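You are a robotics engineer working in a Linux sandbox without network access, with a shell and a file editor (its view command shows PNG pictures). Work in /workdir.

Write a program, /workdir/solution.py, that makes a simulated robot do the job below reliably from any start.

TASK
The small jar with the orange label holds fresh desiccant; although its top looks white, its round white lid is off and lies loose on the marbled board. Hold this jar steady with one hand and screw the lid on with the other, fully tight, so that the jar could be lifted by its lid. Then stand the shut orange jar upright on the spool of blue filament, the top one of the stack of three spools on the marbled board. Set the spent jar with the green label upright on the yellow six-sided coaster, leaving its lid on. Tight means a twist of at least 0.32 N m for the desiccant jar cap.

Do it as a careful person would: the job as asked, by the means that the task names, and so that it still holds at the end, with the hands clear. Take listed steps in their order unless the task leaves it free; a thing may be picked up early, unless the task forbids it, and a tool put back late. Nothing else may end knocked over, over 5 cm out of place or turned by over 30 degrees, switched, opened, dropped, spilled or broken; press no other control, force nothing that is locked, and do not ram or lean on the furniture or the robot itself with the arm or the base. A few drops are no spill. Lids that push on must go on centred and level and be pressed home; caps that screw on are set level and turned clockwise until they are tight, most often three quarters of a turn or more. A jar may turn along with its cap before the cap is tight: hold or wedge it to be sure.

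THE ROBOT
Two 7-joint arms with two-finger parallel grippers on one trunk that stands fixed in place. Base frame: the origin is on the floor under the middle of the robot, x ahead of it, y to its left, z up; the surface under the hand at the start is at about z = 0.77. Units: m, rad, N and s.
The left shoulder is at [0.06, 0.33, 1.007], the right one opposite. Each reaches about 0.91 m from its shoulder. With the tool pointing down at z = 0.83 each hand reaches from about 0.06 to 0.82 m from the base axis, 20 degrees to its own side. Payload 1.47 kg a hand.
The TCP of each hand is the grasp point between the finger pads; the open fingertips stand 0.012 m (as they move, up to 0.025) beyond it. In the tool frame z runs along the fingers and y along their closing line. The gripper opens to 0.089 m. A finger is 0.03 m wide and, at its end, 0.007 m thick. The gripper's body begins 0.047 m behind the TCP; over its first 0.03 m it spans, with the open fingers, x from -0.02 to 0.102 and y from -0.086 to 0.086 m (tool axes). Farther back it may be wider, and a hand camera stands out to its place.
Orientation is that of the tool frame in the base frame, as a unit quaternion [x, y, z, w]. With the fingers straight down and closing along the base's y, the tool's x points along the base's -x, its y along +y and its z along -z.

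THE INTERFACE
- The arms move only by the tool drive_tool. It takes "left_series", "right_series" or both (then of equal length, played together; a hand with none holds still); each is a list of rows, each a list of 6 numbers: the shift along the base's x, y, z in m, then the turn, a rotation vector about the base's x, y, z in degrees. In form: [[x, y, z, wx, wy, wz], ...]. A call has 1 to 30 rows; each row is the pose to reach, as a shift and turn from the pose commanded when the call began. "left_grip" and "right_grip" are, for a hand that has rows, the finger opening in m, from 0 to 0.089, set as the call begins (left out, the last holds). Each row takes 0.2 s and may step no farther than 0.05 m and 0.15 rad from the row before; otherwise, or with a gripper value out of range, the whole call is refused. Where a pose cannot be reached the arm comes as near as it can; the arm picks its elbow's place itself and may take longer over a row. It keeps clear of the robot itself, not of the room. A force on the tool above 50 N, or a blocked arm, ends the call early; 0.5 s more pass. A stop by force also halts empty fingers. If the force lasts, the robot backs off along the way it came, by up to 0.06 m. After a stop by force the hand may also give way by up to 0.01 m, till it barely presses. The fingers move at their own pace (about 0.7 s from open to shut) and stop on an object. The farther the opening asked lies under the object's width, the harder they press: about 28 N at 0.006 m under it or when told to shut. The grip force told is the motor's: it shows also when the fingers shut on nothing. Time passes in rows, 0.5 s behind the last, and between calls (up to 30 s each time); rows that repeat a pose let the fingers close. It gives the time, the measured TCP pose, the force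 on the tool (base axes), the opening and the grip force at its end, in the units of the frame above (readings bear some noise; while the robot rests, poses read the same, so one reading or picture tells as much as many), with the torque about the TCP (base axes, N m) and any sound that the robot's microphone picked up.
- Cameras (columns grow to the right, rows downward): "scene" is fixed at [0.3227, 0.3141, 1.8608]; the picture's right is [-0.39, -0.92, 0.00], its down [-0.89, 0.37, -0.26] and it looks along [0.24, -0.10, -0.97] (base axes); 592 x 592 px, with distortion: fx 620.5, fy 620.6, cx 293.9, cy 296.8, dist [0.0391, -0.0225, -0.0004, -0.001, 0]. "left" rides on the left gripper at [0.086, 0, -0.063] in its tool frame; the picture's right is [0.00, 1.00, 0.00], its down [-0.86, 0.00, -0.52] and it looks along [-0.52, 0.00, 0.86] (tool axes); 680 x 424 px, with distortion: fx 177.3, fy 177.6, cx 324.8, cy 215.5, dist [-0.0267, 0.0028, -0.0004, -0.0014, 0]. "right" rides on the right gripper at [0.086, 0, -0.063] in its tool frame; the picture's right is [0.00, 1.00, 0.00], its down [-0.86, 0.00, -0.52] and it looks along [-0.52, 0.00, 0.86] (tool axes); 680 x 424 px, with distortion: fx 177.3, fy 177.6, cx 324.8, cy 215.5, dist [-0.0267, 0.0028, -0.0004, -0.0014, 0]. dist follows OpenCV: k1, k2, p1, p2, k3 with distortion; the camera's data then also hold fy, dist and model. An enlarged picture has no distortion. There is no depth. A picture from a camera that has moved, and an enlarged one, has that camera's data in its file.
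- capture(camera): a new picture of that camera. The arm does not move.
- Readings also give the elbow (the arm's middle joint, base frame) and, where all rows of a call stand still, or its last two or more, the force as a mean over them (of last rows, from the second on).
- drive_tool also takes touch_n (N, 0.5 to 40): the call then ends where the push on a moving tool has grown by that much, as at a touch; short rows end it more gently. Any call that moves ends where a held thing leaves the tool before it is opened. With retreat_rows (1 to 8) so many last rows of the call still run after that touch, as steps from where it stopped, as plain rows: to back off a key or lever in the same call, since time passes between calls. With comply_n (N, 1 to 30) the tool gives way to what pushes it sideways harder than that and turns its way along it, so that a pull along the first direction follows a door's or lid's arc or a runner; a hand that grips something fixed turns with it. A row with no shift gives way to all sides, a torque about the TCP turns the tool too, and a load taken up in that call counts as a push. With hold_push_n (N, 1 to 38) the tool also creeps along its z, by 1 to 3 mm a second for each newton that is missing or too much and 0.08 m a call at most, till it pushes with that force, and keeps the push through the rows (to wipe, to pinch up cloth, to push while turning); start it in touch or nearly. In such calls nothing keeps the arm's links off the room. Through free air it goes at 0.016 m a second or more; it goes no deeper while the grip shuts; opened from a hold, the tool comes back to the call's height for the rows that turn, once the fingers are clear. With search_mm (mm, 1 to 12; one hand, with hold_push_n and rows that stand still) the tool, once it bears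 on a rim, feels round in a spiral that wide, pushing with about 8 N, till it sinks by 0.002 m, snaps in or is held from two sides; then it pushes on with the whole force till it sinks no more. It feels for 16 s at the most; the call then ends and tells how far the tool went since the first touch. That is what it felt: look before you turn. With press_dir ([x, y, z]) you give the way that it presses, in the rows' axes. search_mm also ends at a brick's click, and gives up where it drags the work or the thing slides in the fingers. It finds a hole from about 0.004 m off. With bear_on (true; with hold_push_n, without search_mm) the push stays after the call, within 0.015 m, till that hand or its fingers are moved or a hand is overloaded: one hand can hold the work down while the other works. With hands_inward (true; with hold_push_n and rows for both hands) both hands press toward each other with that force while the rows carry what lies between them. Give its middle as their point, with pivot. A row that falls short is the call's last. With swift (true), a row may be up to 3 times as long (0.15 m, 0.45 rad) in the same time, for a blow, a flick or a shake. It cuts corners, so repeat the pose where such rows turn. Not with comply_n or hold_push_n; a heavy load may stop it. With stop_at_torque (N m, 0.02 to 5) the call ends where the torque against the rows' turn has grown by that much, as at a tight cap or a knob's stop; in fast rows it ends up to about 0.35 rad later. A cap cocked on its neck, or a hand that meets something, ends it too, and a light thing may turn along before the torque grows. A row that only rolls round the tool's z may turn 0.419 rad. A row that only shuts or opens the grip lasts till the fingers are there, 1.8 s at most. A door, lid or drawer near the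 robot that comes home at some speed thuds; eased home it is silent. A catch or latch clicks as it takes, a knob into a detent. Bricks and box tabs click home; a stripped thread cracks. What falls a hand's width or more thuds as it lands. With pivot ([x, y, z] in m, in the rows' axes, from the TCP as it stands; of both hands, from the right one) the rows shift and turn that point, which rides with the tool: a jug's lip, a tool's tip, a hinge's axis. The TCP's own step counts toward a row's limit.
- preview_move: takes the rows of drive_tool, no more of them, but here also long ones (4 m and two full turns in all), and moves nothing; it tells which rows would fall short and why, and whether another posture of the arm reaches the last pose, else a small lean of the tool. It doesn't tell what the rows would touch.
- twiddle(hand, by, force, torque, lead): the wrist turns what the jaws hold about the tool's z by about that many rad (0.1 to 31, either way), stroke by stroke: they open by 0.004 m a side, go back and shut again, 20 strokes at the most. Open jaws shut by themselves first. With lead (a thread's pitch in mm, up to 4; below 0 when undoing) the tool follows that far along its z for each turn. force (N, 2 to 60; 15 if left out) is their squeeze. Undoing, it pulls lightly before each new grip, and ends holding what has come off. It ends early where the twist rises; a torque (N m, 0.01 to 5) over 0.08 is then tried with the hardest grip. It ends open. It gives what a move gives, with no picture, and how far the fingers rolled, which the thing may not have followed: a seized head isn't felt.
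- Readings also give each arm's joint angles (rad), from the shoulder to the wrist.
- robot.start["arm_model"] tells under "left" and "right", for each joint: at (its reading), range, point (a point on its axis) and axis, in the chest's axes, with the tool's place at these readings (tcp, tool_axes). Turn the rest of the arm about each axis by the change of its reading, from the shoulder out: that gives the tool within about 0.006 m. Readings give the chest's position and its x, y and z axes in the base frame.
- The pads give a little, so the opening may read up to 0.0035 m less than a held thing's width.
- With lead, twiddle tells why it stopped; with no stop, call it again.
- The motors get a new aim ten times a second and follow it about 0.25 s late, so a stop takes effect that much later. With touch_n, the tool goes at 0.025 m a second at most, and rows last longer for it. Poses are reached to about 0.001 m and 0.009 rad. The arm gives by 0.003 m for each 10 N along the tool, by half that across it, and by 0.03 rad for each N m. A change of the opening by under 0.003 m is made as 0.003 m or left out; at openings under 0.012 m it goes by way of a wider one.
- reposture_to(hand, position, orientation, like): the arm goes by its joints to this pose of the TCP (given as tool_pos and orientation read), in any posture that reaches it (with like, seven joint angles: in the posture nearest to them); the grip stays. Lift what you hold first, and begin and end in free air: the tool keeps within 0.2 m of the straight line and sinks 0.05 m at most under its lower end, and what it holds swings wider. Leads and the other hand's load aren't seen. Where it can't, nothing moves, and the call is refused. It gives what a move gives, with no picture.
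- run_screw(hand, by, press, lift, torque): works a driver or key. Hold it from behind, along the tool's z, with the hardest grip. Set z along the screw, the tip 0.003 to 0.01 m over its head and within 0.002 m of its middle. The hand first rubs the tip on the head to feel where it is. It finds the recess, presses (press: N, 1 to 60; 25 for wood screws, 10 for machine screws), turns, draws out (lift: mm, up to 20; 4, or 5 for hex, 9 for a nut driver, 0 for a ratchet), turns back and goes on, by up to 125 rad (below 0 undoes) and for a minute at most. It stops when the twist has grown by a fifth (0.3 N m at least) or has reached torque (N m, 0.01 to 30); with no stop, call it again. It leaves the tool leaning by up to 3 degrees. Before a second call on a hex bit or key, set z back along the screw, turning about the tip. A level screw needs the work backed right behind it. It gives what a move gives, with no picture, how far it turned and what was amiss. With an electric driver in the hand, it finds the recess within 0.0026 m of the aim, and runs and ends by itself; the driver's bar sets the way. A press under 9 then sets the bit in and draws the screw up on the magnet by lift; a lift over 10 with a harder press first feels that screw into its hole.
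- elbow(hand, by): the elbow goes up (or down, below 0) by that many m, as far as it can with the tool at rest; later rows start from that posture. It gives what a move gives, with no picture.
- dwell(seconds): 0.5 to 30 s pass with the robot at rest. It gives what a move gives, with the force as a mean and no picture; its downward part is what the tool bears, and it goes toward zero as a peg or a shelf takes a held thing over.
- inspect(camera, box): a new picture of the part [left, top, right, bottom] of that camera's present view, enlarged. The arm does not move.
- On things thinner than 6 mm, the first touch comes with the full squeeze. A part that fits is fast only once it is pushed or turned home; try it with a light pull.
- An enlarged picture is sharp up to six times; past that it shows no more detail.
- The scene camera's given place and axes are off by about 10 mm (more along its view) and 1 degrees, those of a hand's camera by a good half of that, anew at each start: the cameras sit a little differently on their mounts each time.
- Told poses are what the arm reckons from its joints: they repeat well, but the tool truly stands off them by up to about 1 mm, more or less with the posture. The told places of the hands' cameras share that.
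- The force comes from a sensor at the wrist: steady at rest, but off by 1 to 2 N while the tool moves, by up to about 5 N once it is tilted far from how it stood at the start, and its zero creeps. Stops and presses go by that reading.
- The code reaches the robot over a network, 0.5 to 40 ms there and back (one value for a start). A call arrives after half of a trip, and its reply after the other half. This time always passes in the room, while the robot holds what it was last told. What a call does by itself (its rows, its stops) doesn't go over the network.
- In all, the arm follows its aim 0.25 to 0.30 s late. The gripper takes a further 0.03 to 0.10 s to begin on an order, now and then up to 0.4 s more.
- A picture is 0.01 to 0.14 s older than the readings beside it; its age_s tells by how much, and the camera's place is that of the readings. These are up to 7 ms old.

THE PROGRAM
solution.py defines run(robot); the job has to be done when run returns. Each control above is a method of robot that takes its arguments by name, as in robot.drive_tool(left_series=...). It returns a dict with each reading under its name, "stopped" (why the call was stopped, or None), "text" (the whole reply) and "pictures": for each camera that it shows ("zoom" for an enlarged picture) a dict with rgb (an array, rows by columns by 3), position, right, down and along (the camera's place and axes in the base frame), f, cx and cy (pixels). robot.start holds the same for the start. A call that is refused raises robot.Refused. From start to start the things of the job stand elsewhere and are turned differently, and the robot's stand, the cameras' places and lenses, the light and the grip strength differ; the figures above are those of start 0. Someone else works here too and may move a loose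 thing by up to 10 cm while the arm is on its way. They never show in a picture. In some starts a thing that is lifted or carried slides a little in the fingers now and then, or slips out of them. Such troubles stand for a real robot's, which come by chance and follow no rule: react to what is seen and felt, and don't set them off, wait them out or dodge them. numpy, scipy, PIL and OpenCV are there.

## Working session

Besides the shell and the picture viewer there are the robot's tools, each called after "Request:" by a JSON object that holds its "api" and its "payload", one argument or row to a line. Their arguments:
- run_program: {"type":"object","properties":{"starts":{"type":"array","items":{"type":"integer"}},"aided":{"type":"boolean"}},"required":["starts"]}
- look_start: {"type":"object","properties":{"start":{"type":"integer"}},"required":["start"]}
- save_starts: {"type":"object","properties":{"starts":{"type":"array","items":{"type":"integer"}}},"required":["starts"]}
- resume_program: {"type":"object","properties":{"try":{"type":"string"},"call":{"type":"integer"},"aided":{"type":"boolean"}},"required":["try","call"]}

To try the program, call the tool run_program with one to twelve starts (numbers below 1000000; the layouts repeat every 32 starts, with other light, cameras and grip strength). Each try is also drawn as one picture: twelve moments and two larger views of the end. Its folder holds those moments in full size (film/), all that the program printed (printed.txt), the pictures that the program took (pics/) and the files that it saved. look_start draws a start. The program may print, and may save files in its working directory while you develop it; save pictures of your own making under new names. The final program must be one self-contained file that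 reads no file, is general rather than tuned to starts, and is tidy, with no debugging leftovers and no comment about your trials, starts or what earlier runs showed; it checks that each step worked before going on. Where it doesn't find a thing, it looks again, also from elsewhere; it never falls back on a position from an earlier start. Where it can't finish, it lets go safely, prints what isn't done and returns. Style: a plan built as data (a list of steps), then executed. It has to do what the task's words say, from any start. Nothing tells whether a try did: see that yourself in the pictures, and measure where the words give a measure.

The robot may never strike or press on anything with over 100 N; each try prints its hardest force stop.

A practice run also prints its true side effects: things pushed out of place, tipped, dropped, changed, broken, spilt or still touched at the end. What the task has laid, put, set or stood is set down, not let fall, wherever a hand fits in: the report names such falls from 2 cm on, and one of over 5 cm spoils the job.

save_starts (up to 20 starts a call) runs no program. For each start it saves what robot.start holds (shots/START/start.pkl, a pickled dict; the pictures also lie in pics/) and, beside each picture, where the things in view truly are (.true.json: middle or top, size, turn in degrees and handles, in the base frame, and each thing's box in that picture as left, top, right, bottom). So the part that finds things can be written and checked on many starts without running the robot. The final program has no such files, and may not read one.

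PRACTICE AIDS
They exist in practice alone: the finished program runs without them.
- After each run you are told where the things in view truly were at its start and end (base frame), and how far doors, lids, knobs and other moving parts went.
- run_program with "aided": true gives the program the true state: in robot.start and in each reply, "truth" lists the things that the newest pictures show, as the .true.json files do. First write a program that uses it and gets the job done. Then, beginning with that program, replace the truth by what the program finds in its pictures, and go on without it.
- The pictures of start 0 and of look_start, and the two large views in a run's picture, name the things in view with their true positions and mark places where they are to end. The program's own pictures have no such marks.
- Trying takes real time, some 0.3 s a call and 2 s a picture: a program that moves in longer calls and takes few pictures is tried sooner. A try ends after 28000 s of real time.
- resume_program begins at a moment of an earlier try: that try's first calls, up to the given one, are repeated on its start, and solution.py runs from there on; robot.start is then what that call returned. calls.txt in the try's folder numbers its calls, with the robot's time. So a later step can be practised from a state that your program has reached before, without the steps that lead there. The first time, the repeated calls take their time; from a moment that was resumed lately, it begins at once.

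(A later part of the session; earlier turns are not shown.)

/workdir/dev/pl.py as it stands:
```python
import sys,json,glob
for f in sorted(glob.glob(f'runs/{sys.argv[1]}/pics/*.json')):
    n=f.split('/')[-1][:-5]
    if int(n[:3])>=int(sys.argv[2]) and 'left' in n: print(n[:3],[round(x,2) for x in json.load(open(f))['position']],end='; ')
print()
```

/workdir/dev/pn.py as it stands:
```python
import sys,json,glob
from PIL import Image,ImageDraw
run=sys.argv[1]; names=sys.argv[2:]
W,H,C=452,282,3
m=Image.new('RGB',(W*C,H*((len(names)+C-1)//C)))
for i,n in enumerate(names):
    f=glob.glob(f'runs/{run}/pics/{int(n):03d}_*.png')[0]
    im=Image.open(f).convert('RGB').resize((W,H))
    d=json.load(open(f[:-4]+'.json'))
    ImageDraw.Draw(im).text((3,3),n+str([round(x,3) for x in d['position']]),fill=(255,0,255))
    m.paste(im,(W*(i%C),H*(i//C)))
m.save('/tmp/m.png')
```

```bash
cd /workdir && cat src/d_job.py | head -n 330
```

```text
# ---------------------------------------------------------------------------------------------
# The job.

def at(x, y, height, heading, lean=0.0):
    return Pose(np.array([x, y, height], float), float(heading), float(lean))


LEFT_REST = at(0.42, 0.42, 0.38, -20)
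LEFT_JOINTS = [-0.55, -0.3, 0.3, 1.8, 0.1, 1.6, 2.55]
RIGHT_REST = at(0.32, -0.03, 0.22, 90, 70)
RIGHT_JOINTS = [0.6, -0.5, 0.0, 2.8, 1.7, 0.8, -2.2]
LOOKOUTS = [at(0.41, 0.42, 0.26, -15, 20), at(0.46, 0.49, 0.25, -90), at(0.48, 0.40, 0.25, -170),
            at(0.70, 0.43, 0.37, -180, -28), at(0.43, 0.30, 0.23, -90, 20), at(0.44, 0.24, 0.24, -40)]
SPOOL_LOOKOUT = 3                          # the one of them from which the spool is seen from above
MORE_LOOKOUTS = [at(0.54, 0.34, 0.24, -30), at(0.52, 0.55, 0.24, -20), at(0.36, 0.50, 0.22, -90)]

WORK_ZONE = ((0.35, 0.25), (0.47, 0.37))   # where both arms can take their working postures
FREE_ZONE = ((0.40, 0.22), (0.58, 0.54))   # where the left hand can lean far to any side
HEADINGS = range(-30, -215, -10)           # those that the left hand takes with ease
LEAN_HEADINGS = range(-60, -170, -10)      # the same while it leans
HOLD_HEADINGS = (90, 82, 98)
HOLD_LEAN, SCREW_LEAN, REACH_LEAN = 70, 25, 35
STROKE = 70                                # degrees that the lid is turned in one grip
PITCH = 0.003                              # how far the lid sinks in one turn
SNUG, TIGHT, AIM = 0.15, 0.42, 0.5         # N m: where turning slows, the least accepted, the twist sought
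SEATED, SCREWED = 0.0072, 0.0045           # the most that the top of such a lid stands over the jar's rim
RIM_DROP = 0.004                           # the least that the lid sinks as it slips off the rim over the neck
JAR_PULL = 0.5                             # N: the least pull of a jar that clings to its lifted lid

HOVER = 0.105                              # height of the TCP at which the fingers clear the jars
JAR_GRIP = 0.035                           # height of the TCP over the foot of a held jar
LID_GRIP = 0.023                           # the same for the lid
CARRY = 0.04                               # height at which a jar's foot is carried
FINGERTIP = 0.018                          # how far the open fingers reach beyond the TCP
WIDE, OPEN, AJAR, SHUT = 0.089, 0.08, 0.072, 0.04   # finger openings
SAG = 0.045                                # how far a load can slide down and still be held

# What the left hand holds: how deep its foot is under the TCP, the pose in which it was taken,
# and the pixels that it covered then with their colours (none once it has slid).
Load = namedtuple("Load", "name depth origin pixels colours")


class Job:
    """What is known, and the moves that the steps are made of."""

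    def __init__(self, robot):
        self.rig = Rig(robot)
        self.left, self.right = self.rig.left, self.rig.right
        self.scene = None
        self.load = None
        self.missed_grips = []
        self.rim = OPEN_JAR.height
        self.surveyed = self.seated = self.tight = self.holding = self.centred = self.checked = False

    @property
    def held(self):
        """The names of what the left hand holds."""
        return (self.load.name,) if self.load else ()

    # Looking ---------------------------------------------------------------------------------

    def survey(self):
        """Look over the board from several sides; the first time, calibrate on its pattern too."""
        if self.scene is None:
            self.right.reposture(RIGHT_REST, RIGHT_JOINTS)
            self.left.reposture(LEFT_REST, LEFT_JOINTS)
        self.left.rise(0.25, opening=WIDE)
        if not self.left.reaches(*LOOKOUTS):
            if self.left.reaches(LEFT_REST):
                self.left.go(LEFT_REST)
            self.left.reposture(LEFT_REST, LEFT_JOINTS)
        shots = []
        for lookouts in (LOOKOUTS, MORE_LOOKOUTS):
            for pose in lookouts:
                self.left.go(pose)
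                shots.append(self.rig.snap())
            if self.scene is None:
                self.rig.mount, self.rig.floor = calibrate(
                    lambda mount: [View(picture, mount) for picture, _ in shots], ZONE, TABLE_HEIGHT)
                self.scene = Scene([self.rig.view(*shot) for shot in shots], self.rig.floor)
            views = [self.rig.view(*shot) for shot in shots]
            self.scene.survey([views.pop(SPOOL_LOOKOUT)], views)
            things = self.scene.things
            if len(things) == 5 or set(NAMES) - set(things) == {"lid"} and things["orange"].face != OPEN_JAR:
                break
        self.surveyed, self.seated = True, self.tight

    def look(self, name, enlarged=False):
        """A view of a thing from where the left hand is, without what the hand holds."""
        top = self.scene[name].top(self.scene.board)
        view = self.rig.view(*self.rig.snap(top + 1.6 * self.scene[name].face.outer * RING if enlarged else None))
        if self.load:
            held = Thing(self.scene[self.load.name].face, self.left.place - self.load.depth * UP)
            view.hide(held.corners(self.scene.board))
        return view

    def sight(self, name, slack=0.004):
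        """Look at a thing again; True if it stands where it was thought to, else note its new place."""
        thing, view = self.scene[name], self.look(name)
        (score, found), = self.scene.search([view], thing.face, square(thing.place, 0.008, 0.004), thing.place[2])
        if score < SURE:
            others = {*JARS, "lid"} - {name, *self.held} if name in (*JARS, "lid") else ()
            self.scene.hide([view], others)
            around = self.scene.beside(square(thing.place, 0.12, 0.004), others)
            (score, found), = self.scene.search([view], thing.face, around, thing.place[2])
            if score < SURE + 0.15:
                raise Trouble(f"{NAMES[name]} is no longer where it was")
        if apart(found.place, thing.place) < slack:
            return True
        thing.place = found.place
        return False

    def measure(self, name, liked):
        """With the camera straight over a white top, set its place exactly; returns its height."""
        for _ in range(3):
            thing = self.scene[name]
            heading = self.best_heading(lambda heading: [self.over(thing.place, heading)], AJAR,
                                        self.held, (liked, *HEADINGS), liked)
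            self.travel(self.over(thing.place, heading), AJAR)
            top, agreeing = measure_disc(self.look(name, True), thing.face, thing.top(self.scene.board))
            if agreeing > 0.8 and apart(top, thing.place) < 0.008:
                thing.place[:2] = top[:2]
                return top[2] - self.scene.board - thing.place[2]
            self.sight(name)
        raise Askew(f"the top of {NAMES[name]} does not look level and round")

    @staticmethod
    def over(place, heading):
        """The pose in which the camera is straight over a place."""
        return Pose(place * [1, 1, 0] + 0.086 * horizontal(heading) + (HOVER + 0.005) * UP, heading, 0.0)

    # Finding room ----------------------------------------------------------------------------

    def room_for(self, poses, opening, without=(), hand=None, load=None):
        """The least gap that a hand, with its load, leaves to the things around it in these poses."""
        parts = [(hand or self.left).parts(pose, opening) for pose in poses]
        if load:
            parts += [[[*(pose.place - load.depth * UP), SHUT_JAR.outer]] for pose in poses]
        return room(np.vstack(parts), self.scene.posts(without))

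    def best_heading(self, poses_for, opening, without, headings=HEADINGS, liked=-70):
        """The heading whose poses leave the most room and are in reach."""
        def merit(heading):
            return min(self.room_for(poses_for(heading), opening, without), 0.02) - 2e-5 * abs(heading - liked)

        for heading in sorted(headings, key=merit, reverse=True)[:8]:
            if merit(heading) > -0.003 and self.left.reaches(*poses_for(heading)):
                return float(heading)
        raise Trouble("there is no room for the hand")

    def travel(self, goal, opening=OPEN):
        """Go to a pose by the lowest way that keeps clear of everything."""
        start, load = self.left.pose, self.load

        def gap(poses):
            return self.room_for(poses, self.left.width if load else opening, self.held, load=load)

        def lifted(pose, height):
            return shifted(pose, max(0, height - pose.place[2]) * UP)

        def ways():
            yield [goal]
            if load:
                middle = blend(start, goal, 0.5)
                for radius, side in itertools.product((0.04, 0.08, 0.12), RING[::2]):
                    if self.scene.margin(middle.place + radius * side) > 0.04:
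                        yield [shifted(middle, radius * side), goal]
            for height in (max(start.place[2], goal.place[2]), HOVER + 0.015, 0.2, 0.32):
                yield [lifted(start, height), lifted(goal, height), goal]

        if gap([goal]) < -0.005:
            raise Trouble("there is no room for the hand")
        needed = min(0.012, gap([start]), gap([goal])) - 0.002
        for way in ways():
            legs = list(zip([start] + way, way))
            if gap([blend(a, b, part) for a, b in legs for part in np.linspace(0, 1, 16)]) >= needed:
                for a, b in legs:
                    if b is goal or np.linalg.norm(a.place - b.place) > 0.002 or abs(a.heading - b.heading) > 1:
                        self.left.go(b, 0.025 if load else 0.04, None if load else opening)
                        self.check_load()
                return
        raise Trouble("there is no free way for the hand")

    def hover(self, name, pose_for, opening=OPEN, slack=0.004):
        """Go to a pose that depends on a thing's place, following the thing if it has been moved."""
        for _ in range(4):
            pose = pose_for(self.scene[name])
            self.travel(pose, opening)
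            if self.sight(name, slack):
                return pose
        raise Trouble(f"{NAMES[name]} does not stay in one place")

    # Taking and setting down -----------------------------------------------------------------

    def check_load(self):
        """Make sure that the load is in the hand, and looks there as it did when it was taken."""
        load = self.load
        if load and not self.left.gripping:
            raise Trouble(f"{NAMES[load.name]} is not in the hand")
        if load and load.pixels is not None:
            if changed_share(load.colours, self.rig.view(*self.rig.snap()).colour[load.pixels]) > 0.26:
                raise Trouble(f"{NAMES[load.name]} has slid in the fingers")

    def take(self, name, depth, lift):
        """Shut the fingers on a thing whose foot is this deep under the TCP, and lift it."""
        self.left.grip(SHUT)
        if not self.left.gripping:
            raise Trouble(f"the fingers have not got {NAMES[name]}")
        view = self.rig.view(*self.rig.snap())
        pixels = cv2.erode(view.outline(self.scene[name].corners(self.scene.board)), np.ones((7, 7))) > view.hidden
        self.load = Load(name, depth, self.left.pose, pixels, view.colour[pixels])
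        self.left.go(shifted(self.left.pose, lift * UP), 0.01)
        self.check_load()

    def take_jar(self, name, lean=0.0, headings=HEADINGS):
        def above(jar):
            def poses(heading):
                return [Pose(jar.place + height * UP, heading, lean) for height in (HOVER, JAR_GRIP)]

            self.measure(name, self.best_heading(poses, OPEN, (name,), headings))
            return poses(self.best_heading(poses, OPEN, (name,), headings))[0]

        if name in self.fallen():
            raise Trouble(f"{NAMES[name]} is not upright")
        pose = self.hover(name, above, slack=0.012)
        self.left.creep(shifted(pose, (JAR_GRIP - HOVER) * UP))
        self.take(name, JAR_GRIP, CARRY)

    def set_down(self, pose):
        """Lower the load till it bears on something, at about this pose."""
        if not self.left.feel(shifted(pose, -0.012 * UP)):
            raise Trouble(f"nothing is there to bear {NAMES[self.load.name]}")
        if self.left.place[2] > pose.place[2] + 0.012:
            raise Trouble(f"{NAMES[self.load.name]} has met something too early")
        self.check_load()

    def let_go(self, foot):
        """Open the fingers on a load whose foot now is at this height, and rise clear of it."""
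        self.scene[self.load.name].place = np.array([*self.left.place[:2], foot])
        self.load = None
        self.left.grip(AJAR)
        self.left.rise(foot + HOVER, 0.015)

    def landing(self, place, ahead=0.0):
        """Poses for setting the held jar down: some way past the place, over it, and on it."""
        def poses(heading):
            down = Pose(place + JAR_GRIP * UP, heading, 0.0)
            return [shifted(down, CARRY * UP + ahead * horizontal(heading)), shifted(down, CARRY * UP), down]

        return poses(self.best_heading(poses, AJAR, (self.load.name, "coaster"), liked=self.left.pose.heading))

    def put_back(self):
        """Lower the load where it was taken from, allowing for its hanging low in the fingers."""
        load = self.load = self.load._replace(depth=self.load.depth + SAG, pixels=None)
        if apart(self.left.place, load.origin.place) > 0.01:
            self.left.rise(self.left.place[2] + SAG, 0.015)
            self.travel(shifted(load.origin, (SAG + 0.02) * UP))
        self.left.feel(shifted(load.origin, -0.012 * UP))
        self.load = None

    def recover(self):
        """Put back what is held, or else lower what still hangs in the fingers; then take both hands up."""
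        self.surveyed = False
        with contextlib.suppress(Trouble):
            if self.load and self.left.gripping:
                self.put_back()
        with contextlib.suppress(Trouble):
            if self.load and self.left.width > SHUT + 0.004:
                self.left.feel(self.left.pose._replace(place=self.left.place * [1, 1, 0] + FINGERTIP * UP))
        self.load = None
        self.left.grip(max(AJAR, self.left.width))
        self.back_off()

    def back_off(self):
        """Take the open left hand up and away from the jar, then the right hand off it."""
        if self.holding and self.left.place[2] < HOVER:
            self.left.go(shifted(self.left.pose, self.left.rotation.apply([0, 0, -0.05])), 0.015)
        self.left.rise(HOVER + 0.02, 0.02)
        if self.holding:
            pose = self.right.pose
            self.right.grip(OPEN)
            back = shifted(pose, -0.08 * horizontal(pose.heading) + 0.015 * UP)
            self.right.go(back, 0.015)
            self.right.rise(0.15)
            self.right.go(RIGHT_REST)
            self.holding = False

    # A jar that has fallen over --------------------------------------------------------------

    def fallen(self):
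        return [name for name, thing in self.scene.things.items() if isinstance(thing, (LyingJar, UpturnedJar))]

    def best_grip(self, name):
        """The first grip on a fallen jar that has room, is in reach and has not just missed; and its pose."""
        for needed, (number, grip) in itertools.product((0.008, -0.002), enumerate(self.scene[name].grips())):
            pose = Pose(grip.place, self.left.wound(grip.heading), float(grip.lean))
            poses = [shifted(pose, rise * UP) for rise in (0.09, 0.045, 0)]
            if (number not in self.missed_grips and self.room_for(poses, WIDE, (name,)) > needed
                    and self.left.reaches(*poses)):
                self.missed_grips.append(number)
                return grip, pose
        raise Trouble(f"there is no room to take up {NAMES[name]}")

    def stand_up(self):
        """Carry a fallen jar to a free place, turning it toward upright as far as the grip allows."""
        name = self.fallen()[0]
        grip, pose = self.best_grip(name)
        place = max(grid(*FREE_ZONE, 0, 0.02).reshape(-1, 3), key=lambda place: min(
            room(np.array([[*place, 0.0]]), self.scene.posts((name,))), self.scene.margin(place) + 0.03))

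        def poses(heading):
            return [Pose(place + (grip.last_height + rise) * UP, heading, grip.last_lean) for rise in (0.06, 0)]

        self.travel(shifted(pose, 0.09 * UP), WIDE)
        self.left.creep(pose)
        self.take(name, LYING_JAR.outer, 0.06)
        self.missed_grips.clear()
        above, down = poses(self.best_heading(poses, AJAR, (name,), range(0, -280, -15), pose.heading))
        self.travel(above)
        self.set_down(down)
        self.let_go(0.0)
        self.surveyed = False

    # The work place --------------------------------------------------------------------------

    @staticmethod
    def holding_pose(place, heading, back=0.006):
        return Pose(place * [1, 1, 0] - back * horizontal(heading) + 0.026 * UP, float(heading), HOLD_LEAN)
```

```bash
cd /workdir && cat src/d_job.py | tail -n +331
```

```text
    def screwing_pose(self, place, heading):
        """The pose that grips the lid of a jar at a place, with the fingertips clear of the jar's body."""
        pose = Pose(place * [1, 1, 0] + 0.0555 * UP, float(heading), SCREW_LEAN)
        return shifted(pose, -self.left.attitude(pose).apply([0.007, 0, 0.02]))

    def leaning_room(self, place):
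        """The room for taking the orange jar at a place with the lean that the spool needs."""
        return max(self.room_for([Pose(place + JAR_GRIP * UP, heading, REACH_LEAN)], OPEN, ("orange", "lid"))
                   for heading in LEAN_HEADINGS[::2])

    def work_room(self, place):
        """The room for holding, shutting and taking away a jar at a place, and the holder's heading."""
        without, away = ("orange", "lid"), self.leaning_room(place)
        options = []
        for heading in HOLD_HEADINGS:
            holding = [self.holding_pose(place, heading, back) for back in (0.006, 0.04, 0.08)]
            turning = [self.screwing_pose(place, heading - 180 + turn * STROKE) for turn in np.linspace(-0.5, 0.5, 5)]
            options.append((min(self.room_for(holding, OPEN, without, self.right) - 0.005, away, 0.015,
                                self.room_for(turning, AJAR, without), self.scene.margin(place) - 0.035), heading))
        return max(options, key=lambda option: option[0])

    def jar_has_room(self):
        """Whether the orange jar stands where the hands can do what is left to do with it."""
        if "orange" not in self.scene.things or "orange" in self.fallen():
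            return False
        place = self.scene["orange"].place
        if self.tight:
            return self.orange_is_on_spool() or place[0] < FREE_ZONE[1][0] + 0.02 and self.leaning_room(place) > 0.002
        inside = np.all((place[:2] > np.array(WORK_ZONE[0]) - 0.005) & (place[:2] < np.array(WORK_ZONE[1]) + 0.005))
        return inside and self.work_room(place)[0] >= 0.007

    def move_jar_to_work_place(self):
        def merit(place):
            beside = room(np.array([[*place, SHUT_JAR.outer]]), self.scene.posts(("orange",)))
            return (min(self.work_room(place)[0], beside - 0.01) + 0.05 * min(self.scene.margin(place), 0.1)
                    - 0.02 * apart(place, self.scene["orange"].place))

        place = max(grid(*WORK_ZONE, 0, 0.02).reshape(-1, 3), key=merit)
        self.take_jar("orange")
        _, above, down = self.landing(place)
        self.travel(above)
        self.set_down(down)
        self.let_go(0.0)
        self.sight("orange", 0.008)

    # The lid ---------------------------------------------------------------------------------

    def set_lid(self):
        """Lay the lid on the neck, and see from above that it has sunk into its seat."""
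        jar = self.scene["orange"]
        if "lid" in self.scene.things or jar.face == OPEN_JAR:
            jar.face = OPEN_JAR
            self.take_lid()
            self.lay_lid()
        if self.lid_height() > SEATED:
            self.retake_lid()
            self.lay_lid()
            if self.lid_height() > SEATED:
                raise Trouble("the lid does not sink into its seat")
        self.seated = True

    def take_lid(self):
        """Feel for the board on both sides of the lid, and grip the lid just over it."""
        def above(lid):
            def poses(heading):
                return [self.over(lid.place, heading), Pose(lid.place + LID_GRIP * UP, heading, 0.0),
                        self.over(self.scene["orange"].place, heading)]

            self.measure("lid", self.best_heading(poses, AJAR, ("lid",)))
            return Pose(lid.place + HOVER * UP, self.best_heading(poses, AJAR, ("lid",)), 0.0)

        pose = self.hover("lid", above, AJAR)
        self.left.go(shifted(pose, (0.075 - HOVER) * UP), 0.015)
        touched = self.left.feel(shifted(pose, (FINGERTIP - 0.008 - HOVER) * UP))
        felt = self.left.place[2] - FINGERTIP
        if not touched or abs(self.rig.floor + felt - self.scene.board) > 0.006:
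            raise Trouble("the fingers did not come down on the board beside the lid")
        self.rig.floor += felt
        self.left.go(shifted(pose, (LID_GRIP - HOVER) * UP))
        self.take("lid", LID_GRIP, 0.02)

    def retake_lid(self):
        """Take a lid that lies badly off the jar again."""
        jar = self.scene["orange"]
        foot = jar.face.height - LID.height
        pose = Pose(jar.place + HOVER * UP, self.left.pose.heading, 0.0)
        self.travel(pose, AJAR)
        self.left.creep(shifted(pose, (foot + LID_GRIP - HOVER) * UP))
        self.scene.things["lid"] = Thing(LID, jar.place + foot * UP)
        jar.face = OPEN_JAR
        self.take("lid", LID_GRIP, 0.025)

    def lay_lid(self):
        """Lower the lid over the neck, pressing lightly and shifting a little, till it sinks or the jar clings."""
        heading = round(self.left.pose.heading)
        self.rim = self.measure("orange", heading)
        jar = self.scene["orange"]
        seat = Pose(jar.place + (SEATED_JAR.height - LID.height + LID_GRIP) * UP, heading, 0.0)
        high, weights = seat.place[2] + 0.0033, []
        sides = horizontal(heading + np.array([-90, 90, -30, -150, 30, 150]))
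        self.left.go(shifted(seat, 0.028 * UP), 0.02)
        for aside in (0, *(0.0025 * sides)):
            self.left.settle(shifted(seat, aside + 0.016 * UP))
            weights.append(self.left.weigh())
            self.set_down(shifted(seat, aside))
            high = max(high, self.left.place[2] - RIM_DROP)
            if self.left.place[2] > high:
                self.left.press(8)
            if self.left.place[2] < high or weights[-1] > weights[0] + JAR_PULL:
                break
        else:
            raise Trouble("the lid does not go over the neck")
        self.let_go(0.0)
        del self.scene.things["lid"]
        jar.face = SEATED_JAR

    def lid_height(self):
        """Measure how far the top of the lid on the orange jar stands over its rim; one askew counts as high."""
        try:
            height = self.measure("orange", self.left.pose.heading)
        except Askew:
            height = self.rim + SEATED + 0.001
        self.scene["orange"].face = LID._replace(height=height)
        return height - self.rim

    def hold_jar(self, heading):
        """Grip the jar's body from the side, just over the board, while the left hand watches."""
        place = self.scene["orange"].place
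        self.travel(Pose(place + 0.025 * horizontal(heading) + 0.16 * UP, heading - 180.0, 0.0), AJAR)
        ready = self.holding_pose(place, heading, 0.08)
        self.holding = True
        self.right.go(shifted(ready, 0.11 * UP), opening=OPEN)
        self.check_jar_stayed()
        self.right.go(shifted(ready, 0.05 * UP), 0.02)
        if not self.right.feel(shifted(ready, -0.012 * UP)) or self.right.place[2] > 0.029:
            raise Trouble("the right hand did not come down on the board")
        rise = (self.right.place[2] + 0.003 - ready.place[2]) * UP
        self.right.go(shifted(ready, rise))
        self.check_jar_stayed()
        self.right.creep(shifted(self.holding_pose(place, heading), rise))
        self.right.grip(SHUT)
        if not self.right.gripping:
            raise Trouble("the right hand has not got the jar")
        self.check_jar_stayed()

    def check_jar_stayed(self):
        if not self.sight("orange", 0.008):
            raise Trouble("the orange jar has been moved")

    def moments(self):
        """The clockwise twist about the jar's axis as each of the wrists feels it."""
        axis = self.scene["orange"].place
        return np.array([sign * (hand.read("ft_torque") + np.cross(hand.place - axis, hand.read("wrist_force")))[2]
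                         for hand, sign in ((self.left, 1), (self.right, -1))])

    def turn_lid(self, angle, rate, **options):
        """Turn the gripped lid clockwise about the jar's axis, following the thread."""
        count = int(np.ceil(angle / rate))
        parts = [min(1, (k + 1) / count) for k in range(count + 1)]
        pivot = (self.scene["orange"].place - self.left.place) * [1, 1, 0]
        return self.left.drive([[0, 0, -PITCH * angle / 360 * part, 0, 0, -angle * part] for part in parts],
                               pivot=pivot.tolist(), **options)

    def stroke(self, first, last, twists):
        """Grip the lid and turn it from one heading toward another, noting the twists on the way."""
        self.left.grip(0.068)
        self.left.settle(self.screwing_pose(self.scene["orange"].place, first))
        zero = self.moments()
        self.left.grip(SHUT)
        if not self.left.gripping:
            raise Trouble("the left hand has not got the lid")
        self.left.drive([[0, 0, -0.0012, 0, 0, 0]])
        while self.left.pose.heading > last + 2 and not self.is_tight(twists):
            if max(twists[-5:], default=0) >= SNUG:
                self.turn_lid(3, 3)
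            elif self.turn_lid(self.left.pose.heading - last, 4, stop_at_torque=SNUG):
                twists.append(SNUG)
                continue
            twists.append(min(self.moments() - zero))
        return first - self.left.pose.heading

    @staticmethod
    def is_tight(twists):
        """Whether the twist has reached its aim, or stays high while a grip slips."""
        return max(twists, default=0) >= AIM or len(twists) > 8 and min(twists[-8:]) >= TIGHT

    def screw_lid(self):
        """Hold the jar and turn the lid till both wrists feel it tight; then see that it has gone down."""
        heading = self.work_room(self.scene["orange"].place)[1]
        self.hold_jar(heading)
        ready = self.screwing_pose(self.scene["orange"].place, heading - 180 + STROKE / 2)
        self.left.go(shifted(ready, self.left.attitude(ready).apply([0, 0, -0.04])))
        turned, twists = 0.0, []
        while turned < 720 and not self.is_tight(twists):
            turned += self.stroke(heading - 180 + STROKE / 2, heading - 180 - STROKE / 2, twists)
        self.left.grip(AJAR)
        self.back_off()
        if not self.is_tight(twists) or self.lid_height() > SCREWED:
            raise Trouble("the lid has not taken the thread")
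        self.tight = True
        print(f"the lid is tight after {turned:.0f} degrees, at {max(twists):.2f} N m")

    # The jars' last places -------------------------------------------------------------------

    def orange_is_on_spool(self):
        things = self.scene.things
        return self.tight and "orange" in things and things["orange"].place[2] > SPOOLS.height / 2

    def stand_on_spool(self):
        """Carry the jar low to the stack, lift it, and stand it on the top flange beside the hub's hole."""
        def above(spool, back=0.027):
            heading = np.degrees(np.arctan2(spool.place[1] - 0.33, spool.place[0] - 0.06)) - 15
            return Pose(spool.place - back * horizontal(heading) + (SPOOLS.height + JAR_GRIP + CARRY) * UP,
                        heading, REACH_LEAN)

        before = above(self.scene["spool"], 0.17)
        self.take_jar("orange", REACH_LEAN, LEAN_HEADINGS)
        self.travel(shifted(before, (CARRY - SPOOLS.height) * UP))
        self.travel(before)
        pose = self.hover("spool", above, slack=0.01)
        self.set_down(shifted(pose, -CARRY * UP))
        self.let_go(SPOOLS.height)
        self.sight("orange", 0.01)
        self.left.go(shifted(before, (HOVER - JAR_GRIP - CARRY) * UP))

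    def green_is_on_coaster(self):
        things = self.scene.things
        return (self.centred and {"green", "coaster"} <= set(things)
                and apart(things["green"].place, things["coaster"].place) < 0.015)

    def set_on_coaster(self):
        """Carry the jar past the coaster for a clear look at it, then set the jar inside its rim."""
        coaster, self.centred = self.scene["coaster"], False
        self.take_jar("green")
        for _ in range(3):
            heading = self.hover("coaster", lambda thing: self.landing(thing.place, 0.065)[0], slack=0.0025).heading
            down = Pose(coaster.place + JAR_GRIP * UP, heading, 0.0)
            self.travel(shifted(down, CARRY * UP))
            if self.sight("coaster", 0.012):
                break
        else:
            raise Trouble("the coaster does not stay in one place")
        self.set_down(down)
        self.let_go(0.003)
        self.measure("green", heading)
        self.centred = apart(self.scene["green"].place, coaster.place) < 0.008

    def check_result(self):
        self.survey()
        self.left.go(LEFT_REST)
        self.checked = self.orange_is_on_spool() and self.green_is_on_coaster()


# ---------------------------------------------------------------------------------------------
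# The plan: what to do, how, how to tell that it is done, and whether it needs the step before.

Step = namedtuple("Step", "words act is_done follows")

PLAN = [
    Step("find the things", Job.survey, lambda job: job.surveyed, False),
    Step("stand up a jar that has fallen over", Job.stand_up, lambda job: not job.fallen(), False),
    Step("stand the orange jar where both hands can work", Job.move_jar_to_work_place, Job.jar_has_room, False),
    Step("set the lid on the orange jar", Job.set_lid, lambda job: job.seated, True),
    Step("hold the orange jar and screw its lid tight", Job.screw_lid, lambda job: job.tight, True),
    Step("stand the orange jar on the blue spool", Job.stand_on_spool, Job.orange_is_on_spool, True),
    Step("set the green jar on the coaster", Job.set_on_coaster, Job.green_is_on_coaster, False),
    Step("clear the hands and check the result", Job.check_result, lambda job: job.checked, False),
]
MOST_TRIES = 5


def next_step(job, tries):
    """The first step that is not done and can still be tried."""
    blocked = False
    for step in PLAN:
        if step.is_done(job):
            blocked = False
        elif tries[step] >= MOST_TRIES * (3 if step is PLAN[0] else 1) or (blocked and step.follows):
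            if step is PLAN[0]:
                return None
            blocked = True
        else:
            return step
    return None


def run(robot):
    job, tries = Job(robot), dict.fromkeys(PLAN, 0)
    while step := next_step(job, tries):
        tries[step] += 1
        try:
            step.act(job)
        except (Trouble, robot.Refused) as trouble:
            print(f"{step.words}: {trouble}")
            try:
                job.recover()
            except (Trouble, robot.Refused) as trouble:
                print(f"while letting go: {trouble}")
    undone = [step.words for step in PLAN if not (job.scene and step.is_done(job))]
    print("not done: " + "; ".join(undone) if undone else "all done")
```

```bash
cd /workdir && for s in 85 92; do python3 dev/pl.py 041_start$s 0 | cut -c1-900; done; python3 dev/pn.py 041_start87 19 28 32 54 59 69 184 208 217 && cp /tmp/m.png /tmp/m87.png
```

```text
000 [0.25, 0.48, 1.24]; 007 [0.31, 0.45, 1.07]; 009 [0.46, 0.58, 1.09]; 012 [0.56, 0.42, 1.09]; 014 [0.75, 0.43, 1.25]; 017 [0.43, 0.4, 1.04]; 019 [0.37, 0.3, 1.08]; 024 [0.4, 0.34, 0.96]; 028 [0.37, 0.42, 0.95]; 035 [0.31, 0.45, 1.08]; 038 [0.46, 0.58, 1.1]; 040 [0.56, 0.42, 1.1]; 043 [0.75, 0.43, 1.25]; 045 [0.43, 0.4, 1.05]; 048 [0.37, 0.3, 1.09]; 053 [0.44, 0.25, 0.96]; 057 [0.41, 0.33, 0.95]; 063 [0.41, 0.33, 0.87]; 065 [0.41, 0.33, 0.89]; 068 [0.47, 0.33, 0.96]; 069 [0.47, 0.33, 0.96]; 079 [0.44, 0.41, 0.93]; 084 [0.47, 0.33, 0.96]; 089 [0.47, 0.44, 1.01]; 094 [0.47, 0.44, 1.01]; 098 [0.47, 0.44, 1.01]; 144 [0.47, 0.33, 0.96]; 149 [0.47, 0.33, 0.96]; 154 [0.43, 0.43, 0.89]; 157 [0.43, 0.43, 0.82]; 159 [0.43, 0.43, 0.86]; 162 [0.59, 0.47, 0.9]; 164 [0.59, 0.47, 1.06]; 166 [0.73, 0.45, 1.06]; 167 [0.73, 0.45, 1.06]; 169 [0.73, 0.45, 1.02]; 173 [0.73, 0.45,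 1.09]; 178 [0.55, 0.47, 0.9
000 [0.24, 0.42, 1.23]; 007 [0.31, 0.45, 1.07]; 009 [0.46, 0.58, 1.09]; 012 [0.57, 0.41, 1.09]; 014 [0.75, 0.43, 1.25]; 017 [0.43, 0.4, 1.04]; 019 [0.37, 0.3, 1.08]; 024 [0.35, 0.33, 0.96]; 028 [0.32, 0.41, 0.96]; 032 [0.33, 0.41, 0.89]; 034 [0.33, 0.41, 0.93]; 037 [0.34, 0.43, 0.93]; 040 [0.34, 0.43, 0.88]; 043 [0.34, 0.43, 0.96]; 050 [0.31, 0.45, 1.08]; 053 [0.46, 0.58, 1.1]; 055 [0.57, 0.42, 1.1]; 058 [0.75, 0.43, 1.25]; 060 [0.43, 0.4, 1.05]; 063 [0.37, 0.3, 1.09]; 068 [0.39, 0.25, 0.96]; 072 [0.32, 0.31, 0.95]; 078 [0.33, 0.31, 0.87]; 080 [0.33, 0.31, 0.89]; 083 [0.37, 0.35, 0.96]; 084 [0.37, 0.35, 0.96]; 091 [0.31, 0.41, 0.93]; 098 [0.3, 0.4, 0.93]; 105 [0.37, 0.35, 0.96]; 110 [0.39, 0.46, 1.01]; 115 [0.39, 0.46, 1.01]; 118 [0.39, 0.46, 1.01]; 162 [0.37, 0.35, 0.96]; 167 [0.37, 0.35, 0.96]; 171 [0.34, 0.45, 0.89]; 175 [0.34, 0.45, 0.83]; 177 [0.34, 0.45, 0.86]; 179 [0.47, 0.47, 0.8
```

View /tmp/m87.png

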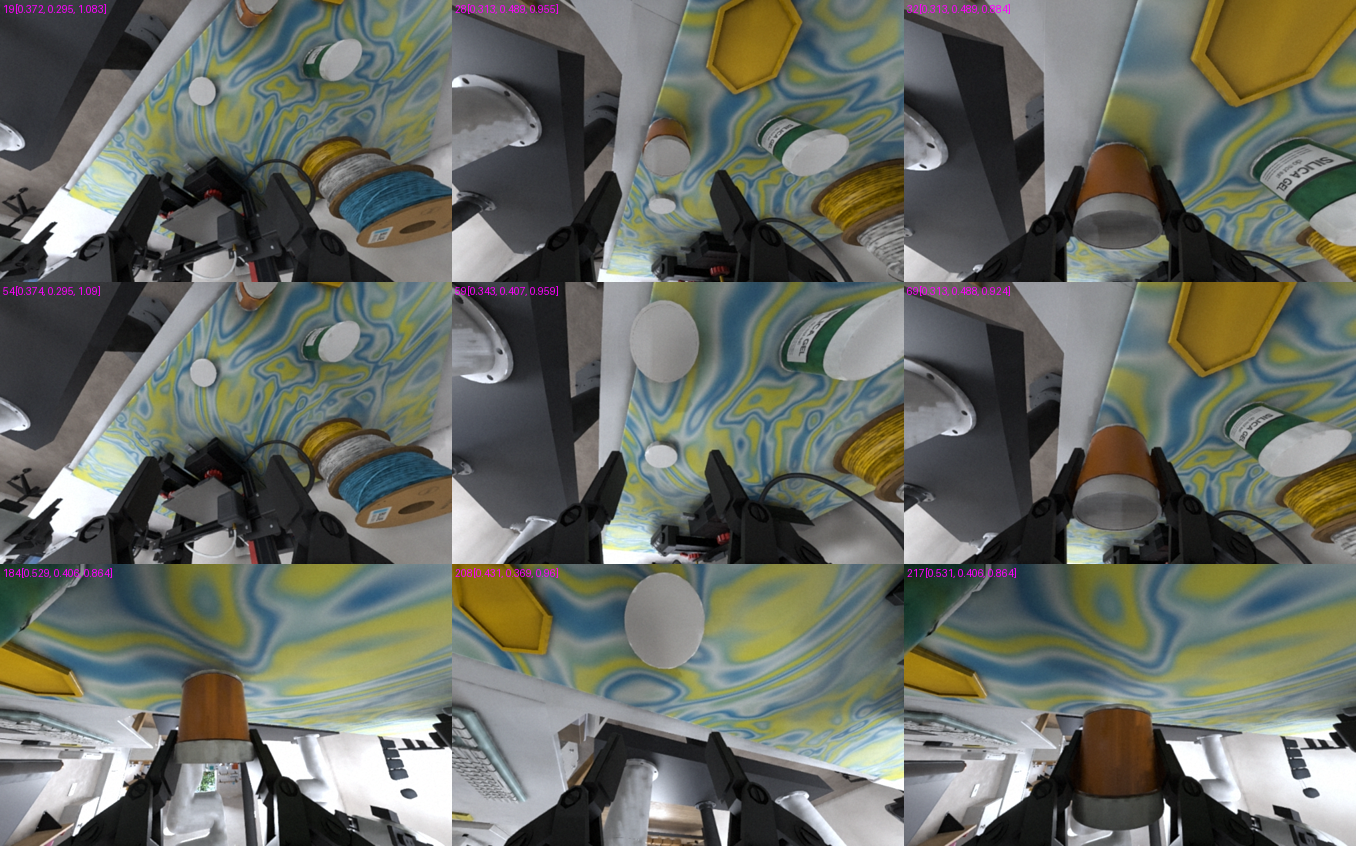

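```bash
cd /workdir && python3 dev/pn.py 041_start85 19 24 28 48 68 69 && cp /tmp/m.png /tmp/a.png; python3 dev/pn.py 041_start92 37 40 43 19 63 83 && cp /tmp/m.png /tmp/b.png; python3 - <<'E'
from PIL import Image
a,b=Image.open('/tmp/a.png'),Image.open('/tmp/b.png')
m=Image.new('RGB',(a.width,a.height+b.height)); m.paste(a,(0,0)); m.paste(b,(0,a.height)); m.save('/tmp/m.png')
E
```

```text
(no output)
```

View /tmp/m.png

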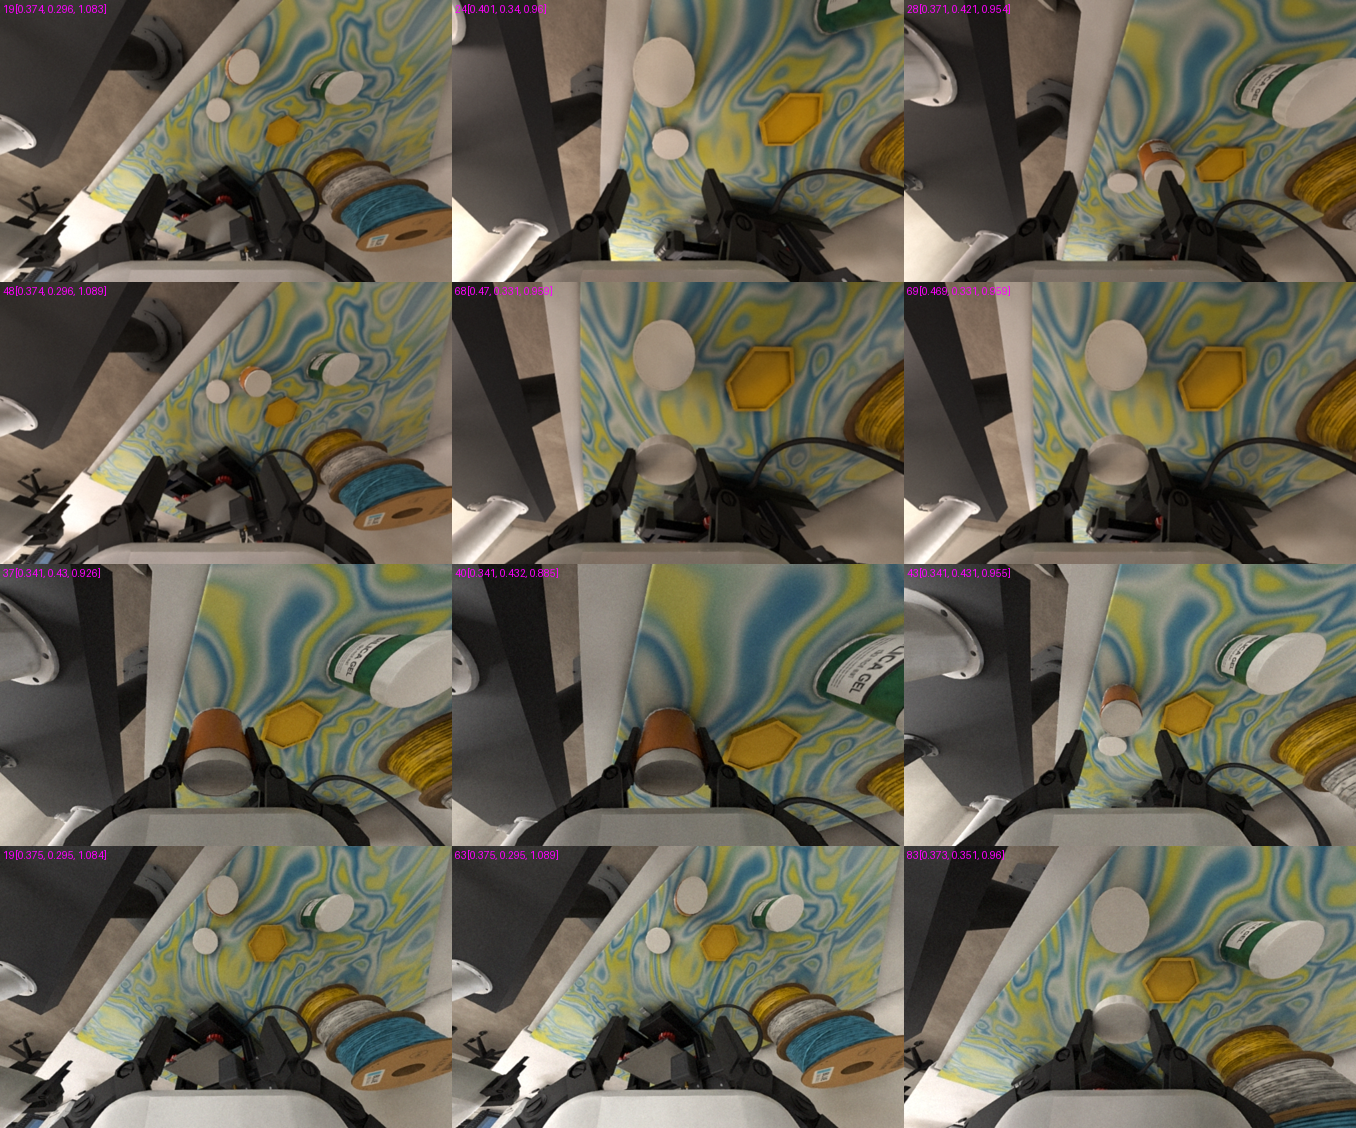

